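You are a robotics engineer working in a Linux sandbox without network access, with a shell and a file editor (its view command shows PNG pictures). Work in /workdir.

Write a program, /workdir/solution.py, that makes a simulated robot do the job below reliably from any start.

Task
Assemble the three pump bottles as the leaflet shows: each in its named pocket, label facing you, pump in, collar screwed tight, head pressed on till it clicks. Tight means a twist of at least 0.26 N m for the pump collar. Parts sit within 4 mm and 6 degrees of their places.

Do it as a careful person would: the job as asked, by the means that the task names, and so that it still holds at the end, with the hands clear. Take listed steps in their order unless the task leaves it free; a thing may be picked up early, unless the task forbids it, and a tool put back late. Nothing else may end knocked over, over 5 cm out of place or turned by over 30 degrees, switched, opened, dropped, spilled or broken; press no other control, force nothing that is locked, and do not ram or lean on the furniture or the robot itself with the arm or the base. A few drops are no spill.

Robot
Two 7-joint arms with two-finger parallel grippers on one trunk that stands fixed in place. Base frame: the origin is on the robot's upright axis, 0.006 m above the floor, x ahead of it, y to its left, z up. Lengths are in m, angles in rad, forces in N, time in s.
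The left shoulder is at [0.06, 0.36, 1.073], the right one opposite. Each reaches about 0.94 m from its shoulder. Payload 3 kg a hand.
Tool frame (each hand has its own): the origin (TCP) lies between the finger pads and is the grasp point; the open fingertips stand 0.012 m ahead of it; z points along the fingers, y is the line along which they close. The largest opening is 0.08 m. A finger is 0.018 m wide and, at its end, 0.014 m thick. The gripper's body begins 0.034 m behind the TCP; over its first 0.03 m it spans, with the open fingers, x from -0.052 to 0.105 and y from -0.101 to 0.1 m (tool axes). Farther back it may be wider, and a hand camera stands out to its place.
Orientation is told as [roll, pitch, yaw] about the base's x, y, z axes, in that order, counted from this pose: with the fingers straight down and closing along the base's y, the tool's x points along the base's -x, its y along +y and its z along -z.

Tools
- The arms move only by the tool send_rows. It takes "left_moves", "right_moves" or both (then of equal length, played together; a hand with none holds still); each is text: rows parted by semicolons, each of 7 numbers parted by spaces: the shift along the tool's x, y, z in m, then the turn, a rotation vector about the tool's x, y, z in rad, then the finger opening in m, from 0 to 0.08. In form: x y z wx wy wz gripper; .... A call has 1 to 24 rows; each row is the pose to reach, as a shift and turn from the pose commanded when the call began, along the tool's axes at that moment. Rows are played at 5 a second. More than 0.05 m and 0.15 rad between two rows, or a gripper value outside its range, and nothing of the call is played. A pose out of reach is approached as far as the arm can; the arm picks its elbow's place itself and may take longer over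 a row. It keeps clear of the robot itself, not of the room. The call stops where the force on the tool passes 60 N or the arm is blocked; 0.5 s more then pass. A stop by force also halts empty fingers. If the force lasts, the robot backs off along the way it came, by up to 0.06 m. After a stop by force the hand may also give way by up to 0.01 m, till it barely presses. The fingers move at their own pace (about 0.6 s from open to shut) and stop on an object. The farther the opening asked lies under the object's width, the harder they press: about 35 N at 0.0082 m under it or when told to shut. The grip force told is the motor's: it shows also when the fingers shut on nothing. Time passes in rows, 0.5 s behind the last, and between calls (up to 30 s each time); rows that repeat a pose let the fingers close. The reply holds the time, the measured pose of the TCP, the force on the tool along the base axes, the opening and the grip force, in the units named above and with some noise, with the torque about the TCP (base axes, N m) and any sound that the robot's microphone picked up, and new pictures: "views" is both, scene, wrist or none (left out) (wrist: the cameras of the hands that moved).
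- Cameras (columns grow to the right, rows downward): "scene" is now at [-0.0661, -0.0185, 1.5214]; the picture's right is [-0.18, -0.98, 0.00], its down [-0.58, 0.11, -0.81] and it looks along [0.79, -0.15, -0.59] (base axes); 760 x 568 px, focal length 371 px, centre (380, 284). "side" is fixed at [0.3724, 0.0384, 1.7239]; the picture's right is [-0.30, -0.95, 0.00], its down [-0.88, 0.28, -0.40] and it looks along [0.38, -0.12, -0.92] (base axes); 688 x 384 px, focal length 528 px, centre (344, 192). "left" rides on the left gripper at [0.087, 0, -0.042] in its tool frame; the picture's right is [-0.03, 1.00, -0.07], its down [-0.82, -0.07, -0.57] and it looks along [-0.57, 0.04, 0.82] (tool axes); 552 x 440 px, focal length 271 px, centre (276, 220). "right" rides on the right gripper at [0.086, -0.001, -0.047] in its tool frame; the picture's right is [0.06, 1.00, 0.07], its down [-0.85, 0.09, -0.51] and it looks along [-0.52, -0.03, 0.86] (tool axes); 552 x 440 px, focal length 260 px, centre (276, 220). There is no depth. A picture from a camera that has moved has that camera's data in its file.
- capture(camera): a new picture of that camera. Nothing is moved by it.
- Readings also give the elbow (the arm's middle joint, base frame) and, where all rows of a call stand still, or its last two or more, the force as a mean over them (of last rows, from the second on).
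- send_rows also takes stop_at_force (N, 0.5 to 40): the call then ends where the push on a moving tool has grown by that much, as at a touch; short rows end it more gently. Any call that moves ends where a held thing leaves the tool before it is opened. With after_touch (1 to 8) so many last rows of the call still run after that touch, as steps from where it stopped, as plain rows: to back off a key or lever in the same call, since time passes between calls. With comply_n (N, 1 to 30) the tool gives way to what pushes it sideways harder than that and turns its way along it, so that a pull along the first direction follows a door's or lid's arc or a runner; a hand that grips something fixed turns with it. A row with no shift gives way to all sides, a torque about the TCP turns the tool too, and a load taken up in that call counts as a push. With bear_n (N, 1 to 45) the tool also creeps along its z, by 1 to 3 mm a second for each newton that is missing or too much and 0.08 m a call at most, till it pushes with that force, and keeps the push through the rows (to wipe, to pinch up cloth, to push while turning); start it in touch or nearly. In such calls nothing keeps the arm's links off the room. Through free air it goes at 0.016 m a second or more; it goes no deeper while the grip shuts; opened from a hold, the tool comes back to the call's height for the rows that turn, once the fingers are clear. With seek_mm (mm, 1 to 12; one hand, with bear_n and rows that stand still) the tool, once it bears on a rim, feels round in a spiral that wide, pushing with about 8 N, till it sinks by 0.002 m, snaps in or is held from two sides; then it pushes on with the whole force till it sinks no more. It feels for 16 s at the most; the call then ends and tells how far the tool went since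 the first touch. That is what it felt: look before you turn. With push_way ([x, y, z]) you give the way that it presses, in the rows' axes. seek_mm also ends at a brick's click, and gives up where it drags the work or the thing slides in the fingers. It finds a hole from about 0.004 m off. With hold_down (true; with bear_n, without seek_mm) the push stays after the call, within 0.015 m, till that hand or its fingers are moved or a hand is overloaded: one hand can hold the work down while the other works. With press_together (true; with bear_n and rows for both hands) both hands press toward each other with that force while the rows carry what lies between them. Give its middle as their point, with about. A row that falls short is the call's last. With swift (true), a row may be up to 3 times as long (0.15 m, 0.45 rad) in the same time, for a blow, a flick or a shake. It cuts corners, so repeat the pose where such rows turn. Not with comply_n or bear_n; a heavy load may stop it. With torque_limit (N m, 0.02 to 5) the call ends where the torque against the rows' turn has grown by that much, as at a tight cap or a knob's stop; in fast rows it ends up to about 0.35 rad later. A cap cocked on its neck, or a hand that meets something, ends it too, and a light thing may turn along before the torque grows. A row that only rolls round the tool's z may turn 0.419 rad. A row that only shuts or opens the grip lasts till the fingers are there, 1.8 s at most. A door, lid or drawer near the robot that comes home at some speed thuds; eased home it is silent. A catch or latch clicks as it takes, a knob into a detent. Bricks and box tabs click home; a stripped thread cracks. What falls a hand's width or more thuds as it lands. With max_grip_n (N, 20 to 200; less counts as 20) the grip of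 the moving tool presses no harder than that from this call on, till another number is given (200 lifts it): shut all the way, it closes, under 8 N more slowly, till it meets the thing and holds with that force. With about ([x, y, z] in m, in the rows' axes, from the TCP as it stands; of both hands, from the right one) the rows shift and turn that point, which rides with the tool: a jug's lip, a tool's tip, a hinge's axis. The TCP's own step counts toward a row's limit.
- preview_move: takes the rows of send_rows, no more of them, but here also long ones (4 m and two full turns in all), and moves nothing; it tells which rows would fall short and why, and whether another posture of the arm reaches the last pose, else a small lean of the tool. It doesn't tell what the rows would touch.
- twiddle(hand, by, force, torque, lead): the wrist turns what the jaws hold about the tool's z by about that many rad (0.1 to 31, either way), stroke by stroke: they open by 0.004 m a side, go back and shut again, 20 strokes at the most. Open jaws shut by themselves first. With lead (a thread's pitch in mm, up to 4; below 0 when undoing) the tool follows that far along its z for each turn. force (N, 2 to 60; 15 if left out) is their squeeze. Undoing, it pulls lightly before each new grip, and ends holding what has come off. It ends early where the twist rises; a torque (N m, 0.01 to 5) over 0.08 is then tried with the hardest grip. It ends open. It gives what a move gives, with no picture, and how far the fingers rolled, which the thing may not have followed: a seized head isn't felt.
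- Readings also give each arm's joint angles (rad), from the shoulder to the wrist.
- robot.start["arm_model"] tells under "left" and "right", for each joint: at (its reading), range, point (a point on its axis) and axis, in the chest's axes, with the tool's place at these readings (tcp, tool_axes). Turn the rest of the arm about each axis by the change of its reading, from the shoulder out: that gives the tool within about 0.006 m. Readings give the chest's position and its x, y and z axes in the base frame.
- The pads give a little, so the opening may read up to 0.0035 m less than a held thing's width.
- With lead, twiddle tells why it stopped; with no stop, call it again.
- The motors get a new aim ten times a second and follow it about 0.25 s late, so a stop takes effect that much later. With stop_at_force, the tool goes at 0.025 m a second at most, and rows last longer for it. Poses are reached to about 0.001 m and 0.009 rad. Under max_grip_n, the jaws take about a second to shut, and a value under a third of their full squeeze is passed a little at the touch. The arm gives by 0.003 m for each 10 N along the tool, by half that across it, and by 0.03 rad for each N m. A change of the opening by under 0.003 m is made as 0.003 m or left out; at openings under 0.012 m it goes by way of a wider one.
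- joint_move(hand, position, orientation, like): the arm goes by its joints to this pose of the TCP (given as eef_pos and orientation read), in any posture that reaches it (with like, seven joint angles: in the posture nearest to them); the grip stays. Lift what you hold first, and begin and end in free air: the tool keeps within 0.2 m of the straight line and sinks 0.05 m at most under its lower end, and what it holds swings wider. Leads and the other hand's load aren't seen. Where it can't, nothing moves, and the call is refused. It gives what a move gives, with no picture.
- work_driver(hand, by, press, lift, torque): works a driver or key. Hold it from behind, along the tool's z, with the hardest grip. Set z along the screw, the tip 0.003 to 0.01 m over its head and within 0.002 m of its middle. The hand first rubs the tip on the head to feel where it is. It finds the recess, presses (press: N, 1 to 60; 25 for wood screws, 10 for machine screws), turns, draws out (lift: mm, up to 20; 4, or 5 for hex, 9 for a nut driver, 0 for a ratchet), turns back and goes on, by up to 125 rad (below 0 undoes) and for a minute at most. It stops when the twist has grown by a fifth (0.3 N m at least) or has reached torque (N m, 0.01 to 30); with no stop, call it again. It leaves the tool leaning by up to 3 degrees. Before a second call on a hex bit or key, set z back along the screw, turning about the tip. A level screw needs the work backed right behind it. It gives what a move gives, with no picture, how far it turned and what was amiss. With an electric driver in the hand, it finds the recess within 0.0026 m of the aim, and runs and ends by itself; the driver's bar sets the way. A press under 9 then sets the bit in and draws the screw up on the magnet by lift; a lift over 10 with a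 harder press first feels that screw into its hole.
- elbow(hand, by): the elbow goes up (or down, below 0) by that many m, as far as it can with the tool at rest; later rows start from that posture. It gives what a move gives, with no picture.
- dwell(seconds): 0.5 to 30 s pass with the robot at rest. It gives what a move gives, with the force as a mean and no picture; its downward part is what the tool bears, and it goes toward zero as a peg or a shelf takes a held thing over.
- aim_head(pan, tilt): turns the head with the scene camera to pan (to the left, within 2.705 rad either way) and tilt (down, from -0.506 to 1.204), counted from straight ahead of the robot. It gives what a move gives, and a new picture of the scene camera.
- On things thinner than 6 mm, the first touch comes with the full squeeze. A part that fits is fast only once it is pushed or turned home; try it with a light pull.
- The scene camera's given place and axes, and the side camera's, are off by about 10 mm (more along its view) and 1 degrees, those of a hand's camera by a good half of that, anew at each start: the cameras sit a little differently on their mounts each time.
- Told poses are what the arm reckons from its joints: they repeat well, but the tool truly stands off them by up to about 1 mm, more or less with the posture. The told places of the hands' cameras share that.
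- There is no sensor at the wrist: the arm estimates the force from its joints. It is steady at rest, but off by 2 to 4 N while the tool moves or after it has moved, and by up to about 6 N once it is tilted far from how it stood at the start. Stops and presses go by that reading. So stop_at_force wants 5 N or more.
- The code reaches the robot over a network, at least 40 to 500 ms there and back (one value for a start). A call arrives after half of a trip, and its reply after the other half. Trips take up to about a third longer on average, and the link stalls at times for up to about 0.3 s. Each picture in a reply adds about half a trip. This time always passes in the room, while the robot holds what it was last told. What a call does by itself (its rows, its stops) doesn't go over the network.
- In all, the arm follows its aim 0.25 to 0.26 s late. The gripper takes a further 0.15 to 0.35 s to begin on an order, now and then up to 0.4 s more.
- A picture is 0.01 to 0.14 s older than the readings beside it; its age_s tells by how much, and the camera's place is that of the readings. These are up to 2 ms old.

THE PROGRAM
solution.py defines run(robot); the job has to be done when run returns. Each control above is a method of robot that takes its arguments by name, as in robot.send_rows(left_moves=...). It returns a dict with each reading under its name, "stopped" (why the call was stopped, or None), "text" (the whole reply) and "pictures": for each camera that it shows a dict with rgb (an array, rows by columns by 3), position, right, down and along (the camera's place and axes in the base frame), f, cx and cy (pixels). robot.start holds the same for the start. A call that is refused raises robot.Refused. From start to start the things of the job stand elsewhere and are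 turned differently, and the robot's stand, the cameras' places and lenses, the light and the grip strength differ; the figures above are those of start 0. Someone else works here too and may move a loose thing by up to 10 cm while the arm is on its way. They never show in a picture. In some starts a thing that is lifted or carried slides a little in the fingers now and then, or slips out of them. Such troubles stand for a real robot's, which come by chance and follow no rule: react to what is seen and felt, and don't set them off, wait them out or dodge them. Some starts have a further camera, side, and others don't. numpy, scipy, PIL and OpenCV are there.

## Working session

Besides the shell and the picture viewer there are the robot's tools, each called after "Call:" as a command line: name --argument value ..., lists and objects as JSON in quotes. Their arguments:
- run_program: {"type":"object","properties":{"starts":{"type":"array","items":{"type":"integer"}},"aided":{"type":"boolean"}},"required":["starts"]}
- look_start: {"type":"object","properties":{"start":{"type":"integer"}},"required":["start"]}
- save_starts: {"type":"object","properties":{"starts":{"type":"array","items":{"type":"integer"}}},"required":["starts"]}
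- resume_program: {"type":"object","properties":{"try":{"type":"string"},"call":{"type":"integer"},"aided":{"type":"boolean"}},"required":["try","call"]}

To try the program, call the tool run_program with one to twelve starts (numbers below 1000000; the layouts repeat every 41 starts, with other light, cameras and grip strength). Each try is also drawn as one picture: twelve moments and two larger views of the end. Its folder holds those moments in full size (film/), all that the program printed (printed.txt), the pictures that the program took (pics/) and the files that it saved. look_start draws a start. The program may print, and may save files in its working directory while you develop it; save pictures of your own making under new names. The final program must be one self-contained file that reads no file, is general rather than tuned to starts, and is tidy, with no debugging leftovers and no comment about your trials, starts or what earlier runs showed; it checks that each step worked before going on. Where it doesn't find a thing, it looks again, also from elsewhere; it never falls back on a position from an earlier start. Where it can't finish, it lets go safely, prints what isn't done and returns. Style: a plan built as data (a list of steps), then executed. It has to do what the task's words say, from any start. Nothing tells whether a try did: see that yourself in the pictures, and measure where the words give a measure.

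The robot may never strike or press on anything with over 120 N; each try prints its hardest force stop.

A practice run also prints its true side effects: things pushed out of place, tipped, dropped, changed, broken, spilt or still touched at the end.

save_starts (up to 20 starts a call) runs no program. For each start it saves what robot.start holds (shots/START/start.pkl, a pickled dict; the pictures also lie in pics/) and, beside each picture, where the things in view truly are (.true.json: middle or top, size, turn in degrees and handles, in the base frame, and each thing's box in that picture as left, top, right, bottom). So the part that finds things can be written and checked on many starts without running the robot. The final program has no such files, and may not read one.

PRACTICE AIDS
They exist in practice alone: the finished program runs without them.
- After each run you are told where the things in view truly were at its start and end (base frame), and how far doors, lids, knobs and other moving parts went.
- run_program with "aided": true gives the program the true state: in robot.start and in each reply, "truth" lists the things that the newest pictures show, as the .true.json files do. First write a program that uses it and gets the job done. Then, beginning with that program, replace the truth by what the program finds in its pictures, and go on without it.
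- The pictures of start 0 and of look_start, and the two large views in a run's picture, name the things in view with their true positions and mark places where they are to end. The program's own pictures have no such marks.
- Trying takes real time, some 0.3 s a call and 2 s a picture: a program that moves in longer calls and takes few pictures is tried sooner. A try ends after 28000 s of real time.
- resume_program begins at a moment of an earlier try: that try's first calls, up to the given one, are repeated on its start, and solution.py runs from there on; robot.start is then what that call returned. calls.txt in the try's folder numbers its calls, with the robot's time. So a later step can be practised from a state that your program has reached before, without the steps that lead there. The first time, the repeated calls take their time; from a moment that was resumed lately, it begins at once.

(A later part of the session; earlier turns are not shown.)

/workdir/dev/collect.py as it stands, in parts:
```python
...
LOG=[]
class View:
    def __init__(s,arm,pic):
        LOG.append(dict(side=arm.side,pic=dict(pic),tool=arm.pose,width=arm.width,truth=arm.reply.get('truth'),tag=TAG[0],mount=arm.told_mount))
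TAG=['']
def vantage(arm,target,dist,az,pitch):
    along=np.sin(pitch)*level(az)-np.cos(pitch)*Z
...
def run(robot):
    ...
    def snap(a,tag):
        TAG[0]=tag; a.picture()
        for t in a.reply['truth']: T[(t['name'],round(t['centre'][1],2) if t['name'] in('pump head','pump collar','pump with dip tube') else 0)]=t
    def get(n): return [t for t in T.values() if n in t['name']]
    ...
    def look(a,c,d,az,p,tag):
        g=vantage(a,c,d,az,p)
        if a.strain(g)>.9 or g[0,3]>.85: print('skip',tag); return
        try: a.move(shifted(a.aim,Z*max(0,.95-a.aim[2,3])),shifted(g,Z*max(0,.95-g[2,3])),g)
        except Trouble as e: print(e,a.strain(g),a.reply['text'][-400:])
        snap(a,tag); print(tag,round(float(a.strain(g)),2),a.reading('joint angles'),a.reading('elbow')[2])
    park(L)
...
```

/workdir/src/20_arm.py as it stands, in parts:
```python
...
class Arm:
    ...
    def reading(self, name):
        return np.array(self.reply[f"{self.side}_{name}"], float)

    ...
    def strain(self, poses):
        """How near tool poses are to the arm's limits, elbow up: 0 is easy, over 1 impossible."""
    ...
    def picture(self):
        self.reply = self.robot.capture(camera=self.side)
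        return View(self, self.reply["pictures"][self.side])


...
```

```bash
cd /workdir && cat dev/base.py dev/mont.py && ls shots/0 shots/0/pics && cat shots/0/pics/000_scene.true.json | head -c 3000
```

```text
import numpy as np, pickle
from scipy.spatial.transform import Rotation as Rot
R0=np.diag([-1.,1.,-1.])
def rpy2R(o): return Rot.from_euler('xyz',o).as_matrix()@R0
def R2rpy(R): return Rot.from_matrix(R@R0.T).as_euler('xyz')
class Bot:
    def __init__(s,robot):
        s.r=robot; s.last=robot.start
        s.p={h:np.array(s.last[h+'_eef_pos'],float) for h in('left','right')}
        s.R={h:rpy2R(s.last[h+'_orientation']) for h in('left','right')}
        s.g={h:min(.08,s.last[h+'_width']) for h in('left','right')}
    def pos(s,h): return np.array(s.last[h+'_eef_pos'])
    def rot(s,h): return rpy2R(s.last[h+'_orientation'])
    def rows(s,h,poses):
        out=[]
        for p,R,g in poses:
            d=s.R[h].T@(p-s.p[h]); w=Rot.from_matrix(s.R[h].T@R).as_rotvec()
            out.append(' '.join('%.5f'%v for v in [*d,*w,g]))
        return '; '.join(out)
    def go(s,h,p=None,R=None,g=None,step=.04,turn=.14,hold=0,views='none',**kw):
        p=s.p[h] if p is None else np.array(p,float); R=s.R[h] if R is None else R; g=s.g[h] if g is None else g
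        p0,Ra=s.p[h].copy(),s.R[h].copy()
        w=Rot.from_matrix(Ra.T@R).as_rotvec()
        n=max(1,int(np.ceil(max(np.linalg.norm(p-p0)/step,np.linalg.norm(w)/turn))))
        P=[(p0+(p-p0)*k/n,Ra@Rot.from_rotvec(w*k/n).as_matrix(),g) for k in range(1,n+1)]+[(p,R,g)]*hold
        while P:
            c,P=P[:20],P[20:]
            s.last=s.r.send_rows(**{h+'_moves':s.rows(h,c)},views=views if not P else 'none',**kw)
            s.p[h],s.R[h],s.g[h]=c[-1]
            if s.last['stopped']:
                s.p[h],s.R[h]=s.pos(h),s.rot(h); break
        return s.last
def brief(r,h,tag=''):
    known=('clock','left_','right_','chest','head pan','left joints','right joints')
    extra=[l for l in r['text'].split('\n') if not l.startswith(known)]
    print(tag,r['clock'],r[h+'_eef_pos'],r[h+'_orientation'],'F',r[h+'_ft_force'],'M',r[h+'_moment'],'w',r[h+'_width'],r[h+'_finger_force'],*[e[:250] if "by as much" not in e else "TOUCH" for e in extra])
def truth(robot,name=None,show=False):
    T={}
    for c in('side',):
        for t in robot.capture(camera=c)['truth']: T[(t['name'],tuple(t['centre']))]=t
    T=[t for t in T.values() if name is None or name in t['name']]
    if show:
        for t in T: print('  T',t['name'][:12],t['centre'],t['yaw'],t['tilt'],t['foot_top_z'])
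    return T
def Y(a): return rpy2R([0,0,a])
def U(a): return np.array([np.cos(a),np.sin(a),0])
Z=np.array([0,0,1.])
def cam_in_tool(robot,h):
    s=robot.start; c=s['pictures'][h]; R=rpy2R(s[h+'_orientation']); p=np.array(s[h+'_eef_pos'])
    return R.T@(c['position']-p), R.T@np.stack([c['right'],c['down'],c['along']],1)
def YL(a,l): return rpy2R([0,-l,a])
def sync(b,h,r): b.last=r; b.p[h]=b.pos(h); b.R[h]=b.rot(h); b.g[h]=min(.08,r[h+'_width']); return r
import sys,cv2,numpy as np
# usage: mont.py out scale cols files...
out,sc,cols=sys.argv[1],float(sys.argv[2]),int(sys.argv[3])
ims=[]
for f in sys.argv[4:]:
    i=cv2.imread(f)
    if f.endswith('left.png') or f.endswith('right.png'): i=cv2.rotate(i,cv2.ROTATE_180)
    i=cv2.resize(i,None,fx=sc,fy=sc,interpolation=cv2.INTER_CUBIC if sc>1 else cv2.INTER_AREA)
    cv2.putText(i,'/'.join(f.split('/')[1::2]),(3,12),0,.4,(0,255,255),1)
    ims.append(i)
h=max(i.shape[0] for i in ims);w=max(i.shape[1] for i in ims)
ims=[cv2.copyMakeBorder(i,0,h-i.shape[0],0,w-i.shape[1],0) for i in ims]
while len(ims)%cols: ims.append(np.zeros_like(ims[0]))
cv2.imwrite(out,np.vstack([np.hstack(ims[i:i+cols]) for i in range(0,len(ims),cols)]))
shots/0:
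pics
start.pkl

shots/0/pics:
000_left.json
000_left.png
000_left.true.json
000_right.json
000_right.png
000_right.true.json
000_scene.json
000_scene.png
000_scene.true.json
000_side.json
000_side.png
000_side.true.json
{"time_s": 0.0, "things": [{"name": "stone bottle holder", "centre": [0.785, -0.058, 0.75], "size": [0.241, 0.085, 0.033], "yaw": -173.0, "tilt": 0, "foot_top_z": [0.734, 0.767], "box": [322, 300, 367, 364]}, {"name": "brown shampoo bottle", "centre": [0.772, 0.28, 0.792], "size": [0.048, 0.048, 0.108], "yaw": -132.0, "tilt": 0, "foot_top_z": [0.739, 0.846], "box": [207, 321, 238, 358]}, {"name": "pump with dip tube", "centre": [0.699, -0.242, 0.812], "size": [0.025, 0.025, 0.134], "yaw": -168.0, "tilt": 0, "foot_top_z": [0.745, 0.878], "box": [405, 306, 413, 342]}, {"name": "green conditioner bottle", "centre": [0.723, 0.168, 0.792], "size": [0.048, 0.048, 0.108], "yaw": 88.0, "tilt": 0, "foot_top_z": [0.739, 0.846], "box": [250, 326, 275, 364]}, {"name": "pump with dip tube", "centre": [0.701, -0.312, 0.812], "size": [0.025, 0.025, 0.134], "yaw": 41.0, "tilt": 0, "foot_top_z": [0.745, 0.878], "box": [428, 303, 437, 338]}, {"name": "blue body wash bottle", "centre": [0.689, 0.291, 0.792], "size": [0.048, 0.048, 0.108], "yaw": 114.0, "tilt": 0, "foot_top_z": [0.739, 0.846], "box": [198, 341, 229, 381]}, {"name": "pump with dip tube", "centre": [0.703, -0.381, 0.812], "size": [0.025, 0.025, 0.134], "yaw": -120.0, "tilt": 0, "foot_top_z": [0.745, 0.878], "box": [451, 299, 460, 335]}, {"name": "pump collar", "centre": [0.636, -0.215, 0.746], "size": [0.034, 0.034, 0.016], "yaw": -24.0, "tilt": 0, "foot_top_z": [0.738, 0.754], "box": [398, 352, 410, 365]}, {"name": "pump head", "centre": [0.559, -0.249, 0.748], "size": [0.023, 0.047, 0.02], "yaw": -59.0, "tilt":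 0, "foot_top_z": [0.738, 0.759], "box": [416, 369, 431, 382]}, {"name": "pump collar", "centre": [0.63, -0.301, 0.746], "size": [0.034, 0.034, 0.016], "yaw": -149.0, "tilt": 0, "foot_top_z": [0.738, 0.754], "box": [427, 349, 440, 362]}, {"name": "pump head", "centre": [0.563, -0.309, 0.748], "size": [0.023, 0.047, 0.02], "yaw": -138.0, "tilt": 0, "foot_top_z": [0.738, 0.759], "box": [439, 364, 451, 378]}, {"name": "pump collar", "centre": [0.639, -0.406, 0.746], "size": [0.034, 0.034, 0.016], "yaw": -142.0, "tilt": 0, "foot_top_z": [0.738, 0.754], "box": [461, 342, 474, 354]}, {"name": "pump head", "centre": [0.573, -0.377, 0.748], "size": [0.023, 0.047, 0.02], "yaw": -50.0, "tilt": 0, "foot_top_z": [0.738, 0.759], "box": [459, 359, 475, 370]}, {"name": "pump tray", "centre": [0.641, -0.314, 0.789], "size": [0.251, 0.213, 0.111], "yaw": -88.0, "tilt": 0, "foot_top_z": [0.734, 0.845], "box": [386, 304, 493, 391]}, {"name": "bottle tray", "centre": [0.741, 0.248, 0.742], "size": [0.292, 0.219, 0.016], "yaw": -73.0, "tilt": 0, "foot_top_z": [0.734, 0.75], "box": [178, 319, 298, 405]}]}
```

```bash
cd /workdir && python - <<'E'
s=open('src/20_arm.py').read()
s=s.replace('''        self.reply = self.robot.capture(camera=self.side)
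        return View(self, self.reply["pictures"][self.side])''','''        return View(self, self.robot.capture(camera=self.side)["pictures"][self.side])''')
open('src/20_arm.py','w').write(s)
s=open('dev/collect.py').read()
s=s.replace('''class View:
    def __init__(s,arm,pic):
        LOG.append(dict(side=arm.side,pic=dict(pic),tool=arm.pose,width=arm.width,truth=arm.reply.get('truth'),tag=TAG[0],mount=arm.told_mount))
TAG=['']
''','')
s=s.replace('''        TAG[0]=tag; a.picture()
        for t in a.reply['truth']: T[''','''        r=robot.capture(camera=a.side)
        LOG.append(dict(side=a.side,pic=dict(r['pictures'][a.side]),tool=a.pose,width=a.width,truth=r.get('truth'),tag=tag,mount=a.told_mount))
        for t in r['truth']: T[''')
s=s.replace("; print(tag,round(float(a.strain(g)),2),a.reading('joint angles'),a.reading('elbow')[2])","")
s=s.replace("a.reply['text'][-400:]","a.reply['text'][-100:]")
open('dev/collect.py','w').write(s)
E
cat src/10_geometry.py src/20_arm.py dev/collect.py > solution.py; python -c "import solution"
```

```text
(no output)
```

Call:
run_program --starts '[100,101,102,103]' --aided true

```text
start 100: the program ran to its end; ended at 51 s after 36 calls; force stops 0; side effects: none; picture: runs/018_start100/film.png
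truly, at the start (base frame, m): stone bottle holder middle [0.731, 0.157, 0.755], turned -3.0 degrees; brown shampoo bottle middle [0.669, 0.452, 0.797], turned 12.0 degrees; pump with dip tube middle [0.779, -0.047, 0.816], turned 1.0 degrees; green conditioner bottle middle [0.752, 0.373, 0.797], turned -18.0 degrees; pump with dip tube middle [0.79, -0.116, 0.816], turned 18.0 degrees; blue body wash bottle middle [0.653, 0.323, 0.797], turned -66.0 degrees; pump with dip tube middle [0.802, -0.184, 0.816], turned -77.0 degrees; pump collar middle [0.706, -0.034, 0.751], turned 81.0 degrees; pump head middle [0.631, -0.063, 0.753], turned -33.0 degrees; pump collar middle [0.728, -0.142, 0.751], turned 131.0 degrees; pump head middle [0.66, -0.14, 0.753], turned 7.0 degrees; pump collar middle [0.737, -0.218, 0.751], turned 55.0 degrees; pump head middle [0.661, -0.22, 0.753], turned 36.0 degrees; pump tray middle [0.731, -0.126, 0.794], turned -80.0 degrees; bottle tray middle [0.725, 0.379, 0.746], turned -96.0 degrees
truly, at the end (base frame, m): stone bottle holder middle [0.731, 0.157, 0.755], turned -3.0 degrees; brown shampoo bottle middle [0.669, 0.452, 0.797], turned 12.0 degrees; pump with dip tube middle [0.779, -0.047, 0.816], turned 1.0 degrees; green conditioner bottle middle [0.752, 0.373, 0.797], turned -18.0 degrees; pump with dip tube middle [0.79, -0.116, 0.816], turned 18.0 degrees; blue body wash bottle middle [0.653, 0.323, 0.797], turned -66.0 degrees; pump with dip tube middle [0.802, -0.184, 0.816], turned -77.0 degrees; pump collar middle [0.706, -0.034, 0.751], turned 81.0 degrees; pump head middle [0.631, -0.063, 0.753], turned -33.0 degrees; pump collar middle [0.728, -0.142, 0.751], turned 131.0 degrees; pump head middle [0.66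, -0.14, 0.753], turned 7.0 degrees; pump collar middle [0.737, -0.218, 0.751], turned 55.0 degrees; pump head middle [0.661, -0.22, 0.753], turned 36.0 degrees
skip holder
skip holder
skip holder
skip holder

start 101: the program ran to its end; ended at 53 s after 36 calls; force stops 0; side effects: none; picture: runs/018_start101/film.png
truly, at the start (base frame, m): stone bottle holder middle [0.751, 0.191, 0.762], turned -1.0 degrees; brown shampoo bottle middle [0.608, 0.553, 0.806], turned -5.0 degrees; pump with dip tube middle [0.725, -0.032, 0.825], turned 85.0 degrees; green conditioner bottle middle [0.732, 0.458, 0.806], turned 15.0 degrees; pump with dip tube middle [0.747, -0.1, 0.825], turned -1.0 degrees; blue body wash bottle middle [0.685, 0.367, 0.806], turned 126.0 degrees; pump with dip tube middle [0.768, -0.169, 0.825], turned 63.0 degrees; pump collar middle [0.677, -0.043, 0.758], turned 10.0 degrees; pump head middle [0.611, -0.059, 0.761], turned 92.0 degrees; pump collar middle [0.7, -0.12, 0.758], turned 161.0 degrees; pump head middle [0.618, -0.119, 0.761], turned -121.0 degrees; pump collar middle [0.702, -0.201, 0.758], turned -38.0 degrees; pump head middle [0.627, -0.203, 0.761], turned 64.0 degrees; pump tray middle [0.687, -0.119, 0.803], turned -72.0 degrees
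truly, at the end (base frame, m): stone bottle holder middle [0.751, 0.191, 0.762], turned -1.0 degrees; brown shampoo bottle middle [0.608, 0.553, 0.806], turned -5.0 degrees; pump with dip tube middle [0.725, -0.032, 0.825], turned 85.0 degrees; green conditioner bottle middle [0.732, 0.458, 0.806], turned 15.0 degrees; pump with dip tube middle [0.747, -0.1, 0.825], turned -1.0 degrees; blue body wash bottle middle [0.685, 0.367, 0.806], turned 126.0 degrees; pump with dip tube middle [0.768, -0.169, 0.825], turned 63.0 degrees; pump collar middle [0.677, -0.043, 0.758], turned 10.0 degrees; pump head middle [0.611, -0.059, 0.761], turned 92.0 degrees; pump collar middle [0.7, -0.12, 0.758], turned 161.0 degrees; pump head middle [0.618, -0.119, 0.761], turned -121.0 degrees; pump collar middle [0.702, -0.201, 0.758], turned -38.0 degrees; pump head middle [0.627, -0.203, 0.761], turned 64.0 degrees; bottle tray middle [0.688, 0.466, 0.753], turned -77.0 degrees
skip holder
skip holder
skip holder
skip holder

start 102: the program ran to its end; ended at 65 s after 36 calls; force stops 0; side effects: none; picture: runs/018_start102/film.png
truly, at the start (base frame, m): stone bottle holder middle [0.759, 0.101, 0.754], turned 2.0 degrees; brown shampoo bottle middle [0.825, 0.485, 0.801], turned 104.0 degrees; pump with dip tube middle [0.753, -0.138, 0.824], turned -31.0 degrees; green conditioner bottle middle [0.798, 0.383, 0.801], turned -126.0 degrees; pump with dip tube middle [0.743, -0.217, 0.824], turned 18.0 degrees; blue body wash bottle middle [0.726, 0.531, 0.801], turned -120.0 degrees; pump with dip tube middle [0.732, -0.296, 0.824], turned 14.0 degrees; pump collar middle [0.695, -0.141, 0.749], turned -86.0 degrees; pump head middle [0.599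, -0.113, 0.752], turned 4.0 degrees; pump collar middle [0.663, -0.203, 0.749], turned 149.0 degrees; pump head middle [0.614, -0.172, 0.752], turned -77.0 degrees; pump collar middle [0.653, -0.285, 0.749], turned 94.0 degrees; pump head middle [0.597, -0.254, 0.752], turned 73.0 degrees; pump tray middle [0.674, -0.208, 0.798], turned -98.0 degrees
truly, at the end (base frame, m): stone bottle holder middle [0.759, 0.101, 0.754], turned 2.0 degrees; brown shampoo bottle middle [0.825, 0.485, 0.801], turned 104.0 degrees; pump with dip tube middle [0.753, -0.138, 0.824], turned -31.0 degrees; green conditioner bottle middle [0.798, 0.383, 0.801], turned -126.0 degrees; pump with dip tube middle [0.743, -0.217, 0.824], turned 18.0 degrees; blue body wash bottle middle [0.726, 0.531, 0.801], turned -120.0 degrees; pump with dip tube middle [0.732, -0.296, 0.824], turned 14.0 degrees; pump collar middle [0.695, -0.141, 0.749], turned -86.0 degrees; pump head middle [0.599, -0.113, 0.752], turned 4.0 degrees; pump collar middle [0.663, -0.203, 0.749], turned 149.0 degrees; pump head middle [0.614, -0.172, 0.752], turned -77.0 degrees; pump collar middle [0.653, -0.285, 0.749], turned 94.0 degrees; pump head middle [0.597, -0.254, 0.752], turned 73.0 degrees
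skip holder
skip holder
skip holder
skip holder

start 103: the program ran to its end; ended at 65 s after 36 calls; force stops 0; side effects: none; picture: runs/018_start103/film.png
truly, at the start (base frame, m): stone bottle holder middle [0.802, 0.031, 0.758], turned 172.0 degrees; brown shampoo bottle middle [0.712, 0.442, 0.801], turned 97.0 degrees; pump with dip tube middle [0.829, -0.237, 0.822], turned -117.0 degrees; green conditioner bottle middle [0.793, 0.344, 0.801], turned -12.0 degrees; pump with dip tube middle [0.81, -0.308, 0.822], turned -173.0 degrees; blue body wash bottle middle [0.746, 0.248, 0.801], turned 106.0 degrees; pump with dip tube middle [0.791, -0.378, 0.822], turned -169.0 degrees; pump collar middle [0.784, -0.206, 0.753], turned -11.0 degrees; pump head middle [0.689, -0.182, 0.756], turned -24.0 degrees; pump collar middle [0.751, -0.272, 0.753], turned 119.0 degrees; pump head middle [0.697, -0.289, 0.756], turned -154.0 degrees; pump collar middle [0.74, -0.358, 0.753], turned 113.0 degrees; pump head middle [0.647, -0.341, 0.756], turned -49.0 degrees; pump tray middle [0.749, -0.291, 0.799], turned -105.0 degrees; bottle tray middle [0.764, 0.345, 0.748], turned -82.0 degrees
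truly, at the end (base frame, m): stone bottle holder middle [0.802, 0.031, 0.758], turned 172.0 degrees; brown shampoo bottle middle [0.712, 0.442, 0.801], turned 97.0 degrees; pump with dip tube middle [0.829, -0.237, 0.822], turned -117.0 degrees; green conditioner bottle middle [0.793, 0.344, 0.801], turned -12.0 degrees; pump with dip tube middle [0.81, -0.308, 0.822], turned -173.0 degrees; blue body wash bottle middle [0.746, 0.248, 0.801], turned 106.0 degrees; pump with dip tube middle [0.791, -0.378, 0.822], turned -169.0 degrees; pump collar middle [0.784, -0.206, 0.753], turned -11.0 degrees; pump head middle [0.689, -0.182, 0.756], turned -24.0 degrees; pump collar middle [0.751, -0.272, 0.753], turned 119.0 degrees; pump head middle [0.697, -0.289, 0.756], turned -154.0 degrees; pump collar middle [0.74, -0.358, 0.753], turned 113.0 degrees; pump head middle [0.647, -0.341, 0.756], turned -49.0 degrees
skip holder
skip holder
skip holder
skip holder
```

```bash
cd /workdir && ls runs/018_start100 runs/018_start100/pics && python dev/mont.py view/a.png 0.7 4 runs/018_start100/pics/*left.png runs/018_start100/pics/*right.png
```

```text
runs/018_start100:
calls.txt
data.pkl
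film
film.png
pics
printed.txt
solution.py

runs/018_start100/pics:
000_left.json
000_left.png
000_right.json
000_right.png
000_scene.json
000_scene.png
000_side.json
000_side.png
003_right.json
003_right.png
006_right.json
006_right.png
008_right.json
008_right.png
010_right.json
010_right.png
013_right.json
013_right.png
015_right.json
015_right.png
017_right.json
017_right.png
020_right.json
020_right.png
024_left.json
024_left.png
026_left.json
026_left.png
029_left.json
029_left.png
031_left.json
031_left.png
034_left.json
034_left.png
036_left.json
036_left.png
039_left.json
039_left.png
041_left.json
041_left.png
044_scene.json
044_scene.png
```

View /workdir/view/a.png

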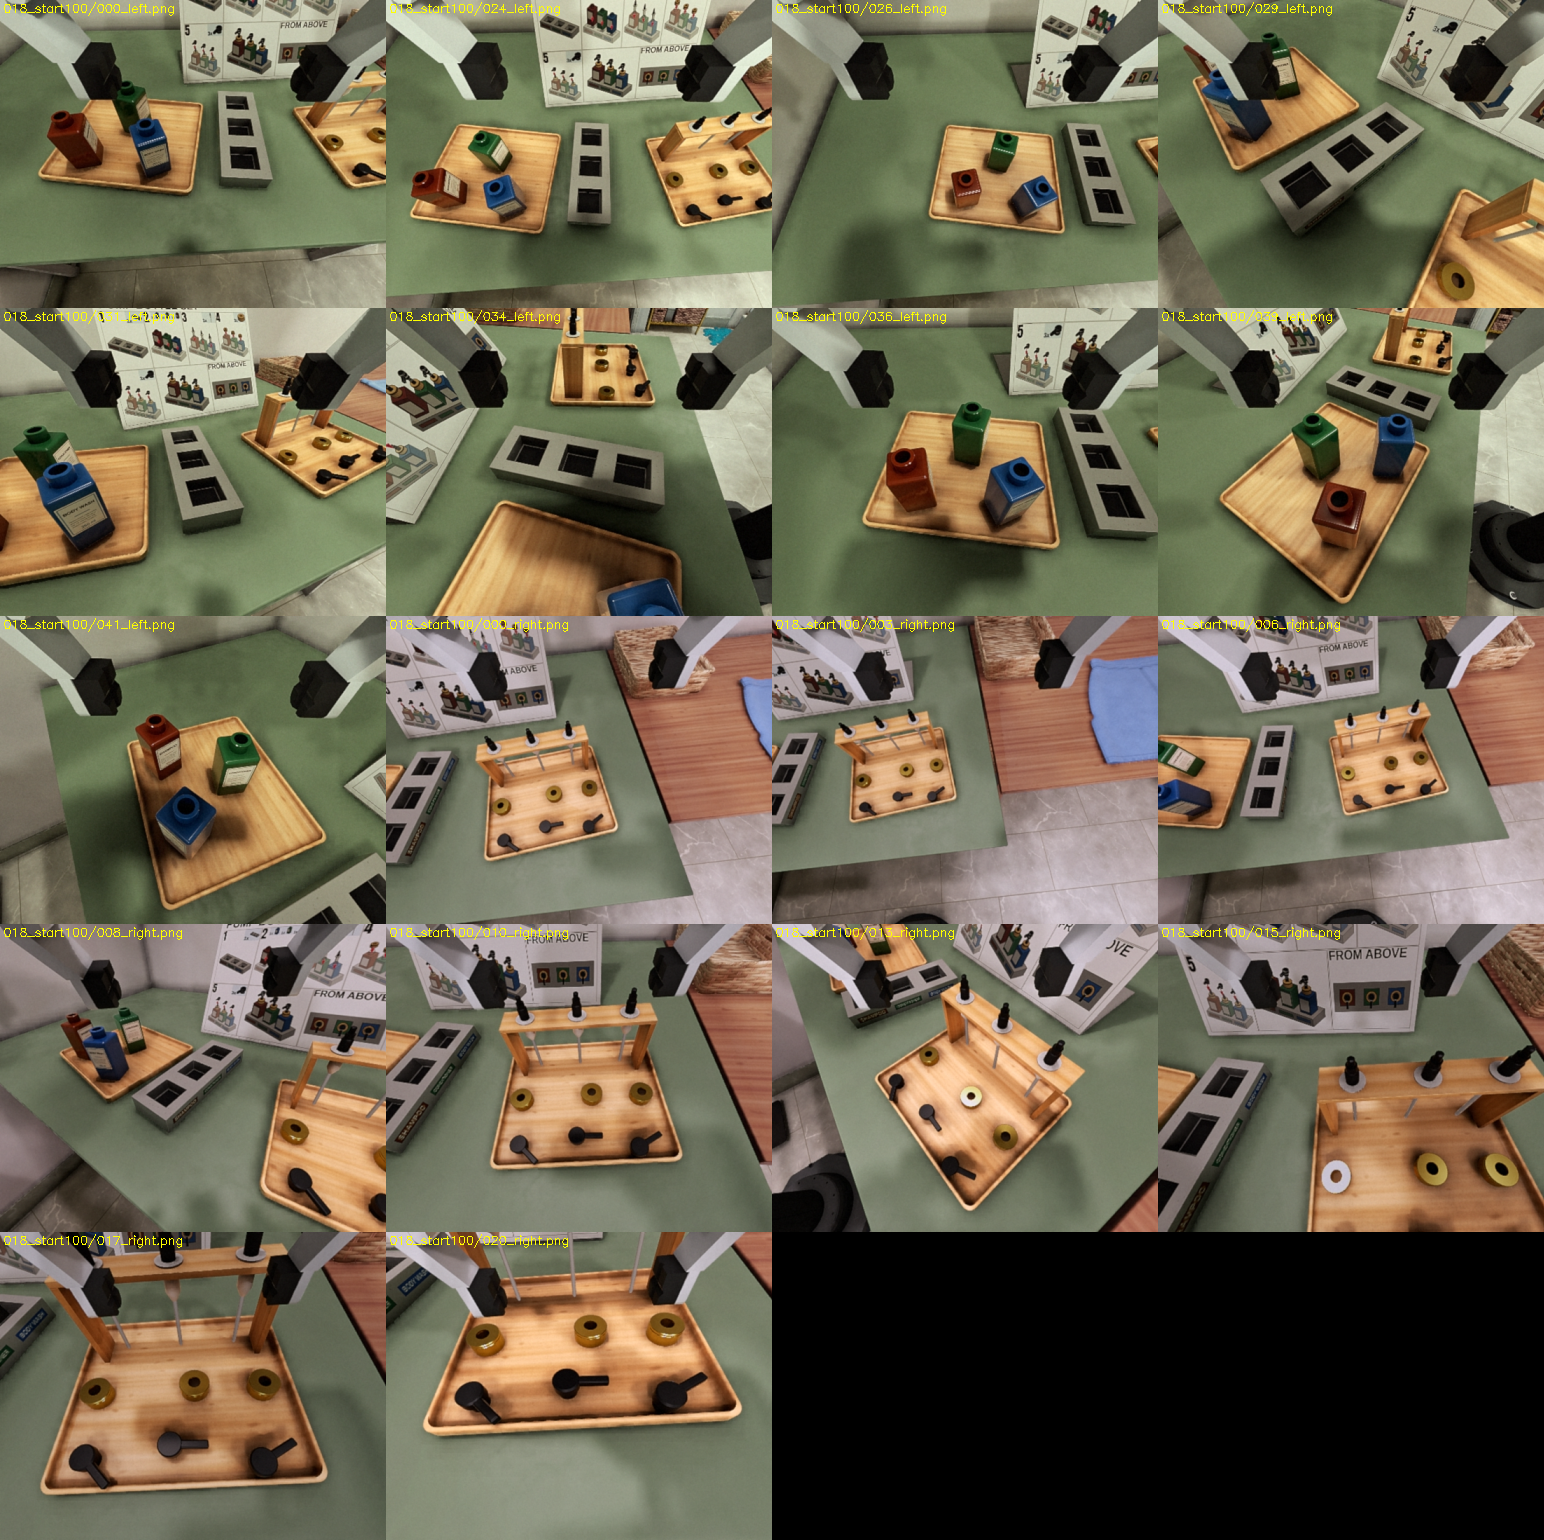

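Call:
run_program --starts '[124,127,130,133,136,139,147,150,153,157]' --aided true

```text
start 124: the program ran to its end; ended at 50 s after 34 calls; force stops 0; side effects: none; picture: runs/019_start124/film.png
truly, at the start (base frame, m): stone bottle holder middle [0.823, 0.039, 0.75], turned -158.0 degrees; brown shampoo bottle middle [0.75, 0.302, 0.793], turned 54.0 degrees; pump with dip tube middle [0.781, -0.196, 0.813], turned -52.0 degrees; green conditioner bottle middle [0.73, 0.439, 0.793], turned -168.0 degrees; pump with dip tube middle [0.785, -0.267, 0.813], turned -177.0 degrees; blue body wash bottle middle [0.832, 0.433, 0.793], turned 129.0 degrees; pump with dip tube middle [0.789, -0.338, 0.813], turned -153.0 degrees; pump collar middle [0.729, -0.21, 0.746], turned 161.0 degrees; pump head middle [0.629, -0.204, 0.748], turned -89.0 degrees; pump collar middle [0.705, -0.267, 0.746], turned 128.0 degrees; pump head middle [0.643, -0.29, 0.748], turned -10.0 degrees; pump collar middle [0.719, -0.335, 0.746], turned -145.0 degrees; pump head middle [0.67, -0.359, 0.748], turned -72.0 degrees; pump tray middle [0.724, -0.271, 0.79], turned -87.0 degrees; bottle tray middle [0.781, 0.396, 0.741], turned -67.0 degrees
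truly, at the end (base frame, m): stone bottle holder middle [0.823, 0.039, 0.75], turned -158.0 degrees; brown shampoo bottle middle [0.75, 0.302, 0.793], turned 54.0 degrees; pump with dip tube middle [0.781, -0.196, 0.813], turned -52.0 degrees; green conditioner bottle middle [0.73, 0.439, 0.793], turned -168.0 degrees; pump with dip tube middle [0.785, -0.267, 0.813], turned -177.0 degrees; blue body wash bottle middle [0.832, 0.433, 0.793], turned 129.0 degrees; pump with dip tube middle [0.789, -0.338, 0.813], turned -153.0 degrees; pump collar middle [0.729, -0.21, 0.746], turned 161.0 degrees; pump head middle [0.629, -0.204, 0.748], turned -89.0 degrees; pump collar middle [0.705, -0.267, 0.746], turned 128.0 degrees; pump head middle [0.643, -0.29, 0.748], turned -10.0 degrees; pump collar middle [0.719, -0.335, 0.746], turned -145.0 degrees; pump head middle [0.67, -0.359, 0.748], turned -72.0 degrees
skip holder
skip holder
skip holder
skip holder
skip holder

start 127: the program ran to its end; ended at 51 s after 36 calls; force stops 0; side effects: none; picture: runs/019_start127/film.png
truly, at the start (base frame, m): stone bottle holder middle [0.78, 0.173, 0.751], turned -169.0 degrees; brown shampoo bottle middle [0.619, 0.542, 0.799], turned 75.0 degrees; pump with dip tube middle [0.776, -0.056, 0.821], turned 109.0 degrees; green conditioner bottle middle [0.734, 0.501, 0.799], turned -21.0 degrees; pump with dip tube middle [0.787, -0.134, 0.821], turned -16.0 degrees; blue body wash bottle middle [0.695, 0.368, 0.799], turned 26.0 degrees; pump with dip tube middle [0.798, -0.212, 0.821], turned -103.0 degrees; pump collar middle [0.7, -0.09, 0.747], turned 81.0 degrees; pump head middle [0.627, -0.053, 0.749], turned -154.0 degrees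; pump collar middle [0.726, -0.161, 0.747], turned -9.0 degrees; pump head middle [0.627, -0.155, 0.749], turned -131.0 degrees; pump collar middle [0.748, -0.206, 0.747], turned 39.0 degrees; pump head middle [0.662, -0.208, 0.749], turned -41.0 degrees; pump tray middle [0.719, -0.143, 0.795], turned -82.0 degrees; bottle tray middle [0.696, 0.471, 0.741], turned -72.0 degrees
truly, at the end (base frame, m): stone bottle holder middle [0.78, 0.173, 0.751], turned -169.0 degrees; brown shampoo bottle middle [0.619, 0.542, 0.799], turned 75.0 degrees; pump with dip tube middle [0.776, -0.056, 0.821], turned 109.0 degrees; green conditioner bottle middle [0.734, 0.501, 0.799], turned -21.0 degrees; pump with dip tube middle [0.787, -0.134, 0.821], turned -16.0 degrees; blue body wash bottle middle [0.695, 0.368, 0.799], turned 26.0 degrees; pump with dip tube middle [0.798, -0.212, 0.821], turned -103.0 degrees; pump collar middle [0.7, -0.09, 0.747], turned 81.0 degrees; pump head middle [0.627, -0.053, 0.749], turned -154.0 degrees; pump collar middle [0.726, -0.161, 0.747], turned -9.0 degrees; pump head middle [0.627, -0.155, 0.749], turned -131.0 degrees; pump collar middle [0.748, -0.206, 0.747], turned 39.0 degrees; pump head middle [0.662, -0.208, 0.749], turned -41.0 degrees
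skip holder
skip holder
skip holder
skip holder

start 130: the program ran to its end; ended at 57 s after 34 calls; force stops 0; side effects: none; picture: runs/019_start130/film.png
truly, at the start (base frame, m): stone bottle holder middle [0.817, 0.133, 0.75], turned 87.0 degrees; brown shampoo bottle middle [0.731, 0.455, 0.798], turned -34.0 degrees; pump with dip tube middle [0.832, -0.102, 0.821], turned 150.0 degrees; green conditioner bottle middle [0.641, 0.398, 0.798], turned -1.0 degrees; pump with dip tube middle [0.822, -0.181, 0.821], turned 145.0 degrees; blue body wash bottle middle [0.613, 0.543, 0.798], turned -111.0 degrees; pump with dip tube middle [0.812, -0.26, 0.821], turned 119.0 degrees; pump collar middle [0.745, -0.087, 0.746], turned 49.0 degrees; pump head middle [0.675, -0.084, 0.748], turned -177.0 degrees; pump collar middle [0.731, -0.15, 0.746], turned -78.0 degrees; pump head middle [0.665, -0.153, 0.748], turned 149.0 degrees; pump collar middle [0.734, -0.274, 0.746], turned 60.0 degrees; pump head middle [0.664, -0.231, 0.748], turned 13.0 degrees; bottle tray middle [0.683, 0.464, 0.739], turned -82.0 degrees; pump tray middle [0.753, -0.172, 0.795], turned -97.0 degrees
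truly, at the end (base frame, m): stone bottle holder middle [0.817, 0.133, 0.75], turned 87.0 degrees; brown shampoo bottle middle [0.731, 0.455, 0.798], turned -34.0 degrees; pump with dip tube middle [0.832, -0.102, 0.821], turned 150.0 degrees; green conditioner bottle middle [0.641, 0.398, 0.798], turned -1.0 degrees; pump with dip tube middle [0.822, -0.181, 0.821], turned 145.0 degrees; blue body wash bottle middle [0.613, 0.543, 0.798], turned -111.0 degrees; pump with dip tube middle [0.812, -0.26, 0.821], turned 119.0 degrees; pump collar middle [0.745, -0.087, 0.746], turned 49.0 degrees; pump head middle [0.675, -0.084, 0.748], turned -177.0 degrees; pump collar middle [0.731, -0.15, 0.746], turned -78.0 degrees; pump head middle [0.665, -0.153, 0.748], turned 149.0 degrees; pump collar middle [0.734, -0.274, 0.746], turned 60.0 degrees; pump head middle [0.664, -0.231, 0.748], turned 13.0 degrees
skip holder
skip holder
skip holder
skip pump
skip holder

start 133: the program ran to its end; ended at 66 s after 40 calls; force stops 0; side effects: none; picture: runs/019_start133/film.png
truly, at the start (base frame, m): stone bottle holder middle [0.665, 0.071, 0.76], turned -88.0 degrees; brown shampoo bottle middle [0.725, 0.337, 0.802], turned 135.0 degrees; pump with dip tube middle [0.81, -0.182, 0.821], turned 155.0 degrees; green conditioner bottle middle [0.67, 0.518, 0.802], turned -103.0 degrees; pump with dip tube middle [0.821, -0.251, 0.821], turned -150.0 degrees; blue body wash bottle middle [0.757, 0.434, 0.802], turned -44.0 degrees; pump with dip tube middle [0.833, -0.319, 0.821], turned 88.0 degrees; pump collar middle [0.733, -0.19, 0.756], turned 31.0 degrees; pump head middle [0.687, -0.2, 0.758], turned 142.0 degrees; pump collar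 middle [0.751, -0.243, 0.756], turned -25.0 degrees; pump head middle [0.701, -0.28, 0.758], turned -172.0 degrees; pump collar middle [0.765, -0.346, 0.756], turned 0.0 degrees; pump head middle [0.693, -0.338, 0.758], turned -63.0 degrees; bottle tray middle [0.738, 0.431, 0.751], turned -76.0 degrees
truly, at the end (base frame, m): stone bottle holder middle [0.665, 0.071, 0.76], turned -88.0 degrees; brown shampoo bottle middle [0.725, 0.337, 0.802], turned 135.0 degrees; pump with dip tube middle [0.81, -0.182, 0.821], turned 155.0 degrees; green conditioner bottle middle [0.67, 0.518, 0.802], turned -103.0 degrees; pump with dip tube middle [0.821, -0.251, 0.821], turned -150.0 degrees; blue body wash bottle middle [0.757, 0.434, 0.802], turned -44.0 degrees; pump with dip tube middle [0.833, -0.319, 0.821], turned 88.0 degrees; pump collar middle [0.733, -0.19, 0.756], turned 31.0 degrees; pump head middle [0.687, -0.2, 0.758], turned 142.0 degrees; pump collar middle [0.751, -0.243, 0.756], turned -25.0 degrees; pump head middle [0.701, -0.28, 0.758], turned -172.0 degrees; pump collar middle [0.765, -0.346, 0.756], turned 0.0 degrees; pump head middle [0.693, -0.338, 0.758], turned -63.0 degrees
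skip holder
skip holder

start 136: the program ran to its end; ended at 58 s after 36 calls; force stops 0; side effects: none; picture: runs/019_start136/film.png
truly, at the start (base frame, m): stone bottle holder middle [0.792, 0.095, 0.752], turned -58.0 degrees; brown shampoo bottle middle [0.729, 0.331, 0.798], turned -98.0 degrees; pump with dip tube middle [0.726, -0.154, 0.819], turned 40.0 degrees; green conditioner bottle middle [0.734, 0.504, 0.798], turned -87.0 degrees; pump with dip tube middle [0.718, -0.229, 0.819], turned 39.0 degrees; blue body wash bottle middle [0.794, 0.446, 0.798], turned -74.0 degrees; pump with dip tube middle [0.71, -0.305, 0.819], turned 20.0 degrees; pump collar middle [0.674, -0.141, 0.748], turned -78.0 degrees; pump head middle [0.594, -0.167, 0.75], turned 81.0 degrees; pump collar middle [0.665, -0.222, 0.748], turned 57.0 degrees; pump head middle [0.567, -0.223, 0.75], turned -107.0 degrees; pump collar middle [0.65, -0.288, 0.748], turned 75.0 degrees; pump head middle [0.566, -0.303, 0.75], turned -91.0 degrees; pump tray middle [0.652, -0.222, 0.795], turned -96.0 degrees; bottle tray middle [0.755, 0.431, 0.742], turned -88.0 degrees
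truly, at the end (base frame, m): stone bottle holder middle [0.792, 0.095, 0.752], turned -58.0 degrees; brown shampoo bottle middle [0.729, 0.331, 0.798], turned -98.0 degrees; pump with dip tube middle [0.726, -0.154, 0.819], turned 40.0 degrees; green conditioner bottle middle [0.734, 0.504, 0.798], turned -87.0 degrees; pump with dip tube middle [0.718, -0.229, 0.819], turned 39.0 degrees; blue body wash bottle middle [0.794, 0.446, 0.798], turned -74.0 degrees; pump with dip tube middle [0.71, -0.305, 0.819], turned 20.0 degrees; pump collar middle [0.674, -0.141, 0.748], turned -78.0 degrees; pump head middle [0.594, -0.167, 0.75], turned 81.0 degrees; pump collar middle [0.665, -0.222, 0.748], turned 57.0 degrees; pump head middle [0.567, -0.223, 0.75], turned -107.0 degrees; pump collar middle [0.65, -0.288, 0.748], turned 75.0 degrees; pump head middle [0.566, -0.303, 0.75], turned -91.0 degrees
skip holder
skip holder
skip holder
skip holder

start 139: the program ran to its end; ended at 58 s after 36 calls; force stops 0; side effects: none; picture: runs/019_start139/film.png
truly, at the start (base frame, m): stone bottle holder middle [0.804, 0.108, 0.757], turned -138.0 degrees; brown shampoo bottle middle [0.801, 0.445, 0.802], turned -150.0 degrees; pump with dip tube middle [0.816, -0.152, 0.823], turned 116.0 degrees; green conditioner bottle middle [0.681, 0.462, 0.802], turned 175.0 degrees; pump with dip tube middle [0.796, -0.224, 0.823], turned 42.0 degrees; blue body wash bottle middle [0.738, 0.346, 0.802], turned 50.0 degrees; pump with dip tube middle [0.777, -0.296, 0.823], turned -23.0 degrees; pump collar middle [0.739, -0.124, 0.752], turned -67.0 degrees; pump head middle [0.658, -0.128, 0.755], turned -14.0 degrees; pump collar middle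 [0.717, -0.224, 0.752], turned -153.0 degrees; pump head middle [0.68, -0.187, 0.755], turned -9.0 degrees; pump collar middle [0.712, -0.279, 0.752], turned -143.0 degrees; pump head middle [0.653, -0.284, 0.755], turned 79.0 degrees; pump tray middle [0.734, -0.207, 0.799], turned -105.0 degrees
truly, at the end (base frame, m): stone bottle holder middle [0.804, 0.108, 0.757], turned -138.0 degrees; brown shampoo bottle middle [0.801, 0.445, 0.802], turned -150.0 degrees; pump with dip tube middle [0.816, -0.152, 0.823], turned 116.0 degrees; green conditioner bottle middle [0.681, 0.462, 0.802], turned 175.0 degrees; pump with dip tube middle [0.796, -0.224, 0.823], turned 42.0 degrees; blue body wash bottle middle [0.738, 0.346, 0.802], turned 50.0 degrees; pump with dip tube middle [0.777, -0.296, 0.823], turned -23.0 degrees; pump collar middle [0.739, -0.124, 0.752], turned -67.0 degrees; pump head middle [0.658, -0.128, 0.755], turned -14.0 degrees; pump collar middle [0.717, -0.224, 0.752], turned -153.0 degrees; pump head middle [0.68, -0.187, 0.755], turned -9.0 degrees; pump collar middle [0.712, -0.279, 0.752], turned -143.0 degrees; pump head middle [0.653, -0.284, 0.755], turned 79.0 degrees
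skip holder
skip holder
skip holder
skip holder

start 147: the program ran to its end; ended at 64 s after 36 calls; force stops 0; side effects: none; picture: runs/019_start147/film.png
truly, at the start (base frame, m): stone bottle holder middle [0.759, 0.211, 0.761], turned -94.0 degrees; brown shampoo bottle middle [0.613, 0.458, 0.804], turned 134.0 degrees; pump with dip tube middle [0.771, 0.005, 0.823], turned -84.0 degrees; green conditioner bottle middle [0.642, 0.609, 0.804], turned -107.0 degrees; pump with dip tube middle [0.791, -0.063, 0.823], turned 33.0 degrees; blue body wash bottle middle [0.745, 0.52, 0.804], turned -164.0 degrees; pump with dip tube middle [0.812, -0.13, 0.823], turned -156.0 degrees; pump collar middle [0.723, -0.002, 0.757], turned 158.0 degrees; pump head middle [0.664, -0.046, 0.759], turned -18.0 degrees; pump collar middle [0.727, -0.058, 0.757], turned 50.0 degrees; pump head middle [0.679, -0.119, 0.759], turned 62.0 degrees; pump collar middle [0.754, -0.121, 0.757], turned -63.0 degrees; pump head middle [0.676, -0.169, 0.759], turned -62.0 degrees; pump tray middle [0.733, -0.08, 0.801], turned -73.0 degrees; bottle tray middle [0.678, 0.543, 0.752], turned -95.0 degrees
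truly, at the end (base frame, m): stone bottle holder middle [0.759, 0.211, 0.761], turned -94.0 degrees; brown shampoo bottle middle [0.613, 0.458, 0.804], turned 134.0 degrees; pump with dip tube middle [0.771, 0.005, 0.823], turned -84.0 degrees; green conditioner bottle middle [0.642, 0.609, 0.804], turned -107.0 degrees; pump with dip tube middle [0.791, -0.063, 0.823], turned 33.0 degrees; blue body wash bottle middle [0.745, 0.52, 0.804], turned -164.0 degrees; pump with dip tube middle [0.812, -0.13, 0.823], turned -156.0 degrees; pump collar middle [0.723, -0.002, 0.757], turned 158.0 degrees; pump head middle [0.664, -0.046, 0.759], turned -18.0 degrees; pump collar middle [0.727, -0.058, 0.757], turned 50.0 degrees; pump head middle [0.679, -0.119, 0.759], turned 62.0 degrees; pump collar middle [0.754, -0.121, 0.757], turned -63.0 degrees; pump head middle [0.676, -0.169, 0.759], turned -62.0 degrees
skip holder
skip holder
skip holder
skip holder

start 150: the program ran to its end; ended at 62 s after 36 calls; force stops 0; side effects: none; picture: runs/019_start150/film.png
truly, at the start (base frame, m): stone bottle holder middle [0.758, 0.249, 0.748], turned 157.0 degrees; brown shampoo bottle middle [0.754, 0.547, 0.79], turned -31.0 degrees; pump with dip tube middle [0.761, -0.009, 0.809], turned 82.0 degrees; green conditioner bottle middle [0.65, 0.607, 0.79], turned 97.0 degrees; pump with dip tube middle [0.773, -0.078, 0.809], turned 144.0 degrees; blue body wash bottle middle [0.635, 0.461, 0.79], turned 97.0 degrees; pump with dip tube middle [0.785, -0.147, 0.809], turned -22.0 degrees; pump collar middle [0.713, -0.012, 0.743], turned -73.0 degrees; pump head middle [0.615, -0.044, 0.746], turned 25.0 degrees; pump collar middle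 [0.708, -0.074, 0.743], turned -36.0 degrees; pump head middle [0.645, -0.121, 0.746], turned -144.0 degrees; pump collar middle [0.733, -0.146, 0.743], turned 141.0 degrees; pump head middle [0.663, -0.168, 0.746], turned -47.0 degrees
truly, at the end (base frame, m): stone bottle holder middle [0.758, 0.249, 0.748], turned 157.0 degrees; brown shampoo bottle middle [0.754, 0.547, 0.79], turned -31.0 degrees; pump with dip tube middle [0.761, -0.009, 0.809], turned 82.0 degrees; green conditioner bottle middle [0.65, 0.607, 0.79], turned 97.0 degrees; pump with dip tube middle [0.773, -0.078, 0.809], turned 144.0 degrees; blue body wash bottle middle [0.635, 0.461, 0.79], turned 97.0 degrees; pump with dip tube middle [0.785, -0.147, 0.809], turned -22.0 degrees; pump collar middle [0.713, -0.012, 0.743], turned -73.0 degrees; pump head middle [0.615, -0.044, 0.746], turned 25.0 degrees; pump collar middle [0.708, -0.074, 0.743], turned -36.0 degrees; pump head middle [0.645, -0.121, 0.746], turned -144.0 degrees; pump collar middle [0.733, -0.146, 0.743], turned 141.0 degrees; pump head middle [0.663, -0.168, 0.746], turned -47.0 degrees
skip holder
skip holder
skip holder
skip holder

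start 153: the program ran to its end; ended at 66 s after 36 calls; force stops 0; side effects: none; picture: runs/019_start153/film.png
truly, at the start (base frame, m): stone bottle holder middle [0.778, 0.181, 0.748], turned -154.0 degrees; brown shampoo bottle middle [0.802, 0.478, 0.791], turned 33.0 degrees; pump with dip tube middle [0.758, -0.056, 0.811], turned -96.0 degrees; green conditioner bottle middle [0.685, 0.425, 0.791], turned 160.0 degrees; pump with dip tube middle [0.767, -0.128, 0.811], turned 85.0 degrees; blue body wash bottle middle [0.764, 0.557, 0.791], turned 76.0 degrees; pump with dip tube middle [0.777, -0.199, 0.811], turned -76.0 degrees; pump collar middle [0.691, -0.04, 0.743], turned 139.0 degrees; pump head middle [0.64, -0.051, 0.746], turned -54.0 degrees; pump collar middle [0.715, -0.118, 0.743], turned -94.0 degrees; pump head middle [0.628, -0.146, 0.746], turned -59.0 degrees; pump collar middle [0.702, -0.189, 0.743], turned -84.0 degrees; pump head middle [0.657, -0.227, 0.746], turned -46.0 degrees; pump tray middle [0.705, -0.136, 0.788], turned -82.0 degrees
truly, at the end (base frame, m): stone bottle holder middle [0.778, 0.181, 0.748], turned -154.0 degrees; brown shampoo bottle middle [0.802, 0.478, 0.791], turned 33.0 degrees; pump with dip tube middle [0.758, -0.056, 0.811], turned -96.0 degrees; green conditioner bottle middle [0.685, 0.425, 0.791], turned 160.0 degrees; pump with dip tube middle [0.767, -0.128, 0.811], turned 85.0 degrees; blue body wash bottle middle [0.764, 0.557, 0.791], turned 76.0 degrees; pump with dip tube middle [0.777, -0.199, 0.811], turned -76.0 degrees; pump collar middle [0.691, -0.04, 0.743], turned 139.0 degrees; pump head middle [0.64, -0.051, 0.746], turned -54.0 degrees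; pump collar middle [0.715, -0.118, 0.743], turned -94.0 degrees; pump head middle [0.628, -0.146, 0.746], turned -59.0 degrees; pump collar middle [0.702, -0.189, 0.743], turned -84.0 degrees; pump head middle [0.657, -0.227, 0.746], turned -46.0 degrees
skip holder
skip holder
skip holder
skip holder

start 157: the program ran to its end; ended at 55 s after 36 calls; force stops 0; side effects: none; picture: runs/019_start157/film.png
truly, at the start (base frame, m): stone bottle holder middle [0.785, 0.122, 0.754], turned 99.0 degrees; brown shampoo bottle middle [0.63, 0.335, 0.801], turned -6.0 degrees; pump with dip tube middle [0.81, -0.154, 0.824], turned -3.0 degrees; green conditioner bottle middle [0.722, 0.416, 0.801], turned -33.0 degrees; pump with dip tube middle [0.792, -0.232, 0.824], turned -49.0 degrees; blue body wash bottle middle [0.646, 0.476, 0.801], turned 96.0 degrees; pump with dip tube middle [0.775, -0.31, 0.824], turned -103.0 degrees; pump collar middle [0.726, -0.149, 0.749], turned 7.0 degrees; pump head middle [0.651, -0.121, 0.752], turned 106.0 degrees; pump collar middle [0.711, -0.229, 0.749], turned 132.0 degrees; pump head middle [0.644, -0.196, 0.752], turned -41.0 degrees; pump collar middle [0.717, -0.293, 0.749], turned 64.0 degrees; pump head middle [0.618, -0.287, 0.752], turned -14.0 degrees; pump tray middle [0.725, -0.217, 0.798], turned -103.0 degrees
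truly, at the end (base frame, m): stone bottle holder middle [0.785, 0.122, 0.754], turned 99.0 degrees; brown shampoo bottle middle [0.63, 0.335, 0.801], turned -6.0 degrees; pump with dip tube middle [0.81, -0.154, 0.824], turned -3.0 degrees; green conditioner bottle middle [0.722, 0.416, 0.801], turned -33.0 degrees; pump with dip tube middle [0.792, -0.232, 0.824], turned -49.0 degrees; blue body wash bottle middle [0.646, 0.476, 0.801], turned 96.0 degrees; pump with dip tube middle [0.775, -0.31, 0.824], turned -103.0 degrees; pump collar middle [0.726, -0.149, 0.749], turned 7.0 degrees; pump head middle [0.651, -0.121, 0.752], turned 106.0 degrees; pump collar middle [0.711, -0.229, 0.749], turned 132.0 degrees; pump head middle [0.644, -0.196, 0.752], turned -41.0 degrees; pump collar middle [0.717, -0.293, 0.749], turned 64.0 degrees; pump head middle [0.618, -0.287, 0.752], turned -14.0 degrees; bottle tray middle [0.679, 0.427, 0.742], turned -84.0 degrees
skip holder
skip holder
skip holder
skip holder
```

```bash
cd /workdir && python - <<'E'
import cv2,numpy as np
def crop(f,x0,y0,x1,y1,s):
    i=cv2.rotate(cv2.imread(f),cv2.ROTATE_180)[y0:y1,x0:x1]
    return cv2.resize(i,None,fx=s,fy=s,interpolation=cv2.INTER_CUBIC)
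d='runs/018_start100/pics/'
a=crop(d+'031_left.png',0,140,380,370,2); b=crop(d+'036_left.png',130,110,510,340,2)
c=crop(d+'020_right.png',40,60,420,290,2); e=crop(d+'010_right.png',0,80,380,310,2)
cv2.imwrite('view/a.png',np.vstack([np.hstack([a,b]),np.hstack([c,e])]))
E
ls runs/010_start0/pics runs/016_start0/pics | head -80 | tr '\n' ' '
```

```text
runs/010_start0/pics: 037_side.json 037_side.png 044_left.json 044_left.png 049_left.json 049_left.png 050_side.json 050_side.png 054_left.json 054_left.png 056_side.json 056_side.png 062_left.json 062_left.png 068_left.json 068_left.png 069_side.json 069_side.png 074_left.json 074_left.png 075_side.json 075_side.png 082_left.json 082_left.png 087_left.json 087_left.png 088_side.json 088_side.png 092_left.json 092_left.png 093_side.json 093_side.png 097_side.json 097_side.png 100_right.json 100_right.png 103_right.json 103_right.png 105_right.json 105_right.png 108_right.json 108_right.png 110_right.json 110_right.png 114_right.json 114_right.png 116_right.json 116_right.png 118_right.json 118_right.png 121_right.json 121_right.png 123_right.json 123_right.png 127_right.json 127_right.png 129_right.json 129_right.png 131_right.json 131_right.png 134_right.json 134_right.png 136_right.json 136_right.png 139_side.json 139_side.png  runs/016_start0/pics: 227_side.json 227_side.png 228_right.json 228_right.png 230_right.json 230_right.png 232_right.json 232_right.png 237_right.json 237_right.png 239_right.json 
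```

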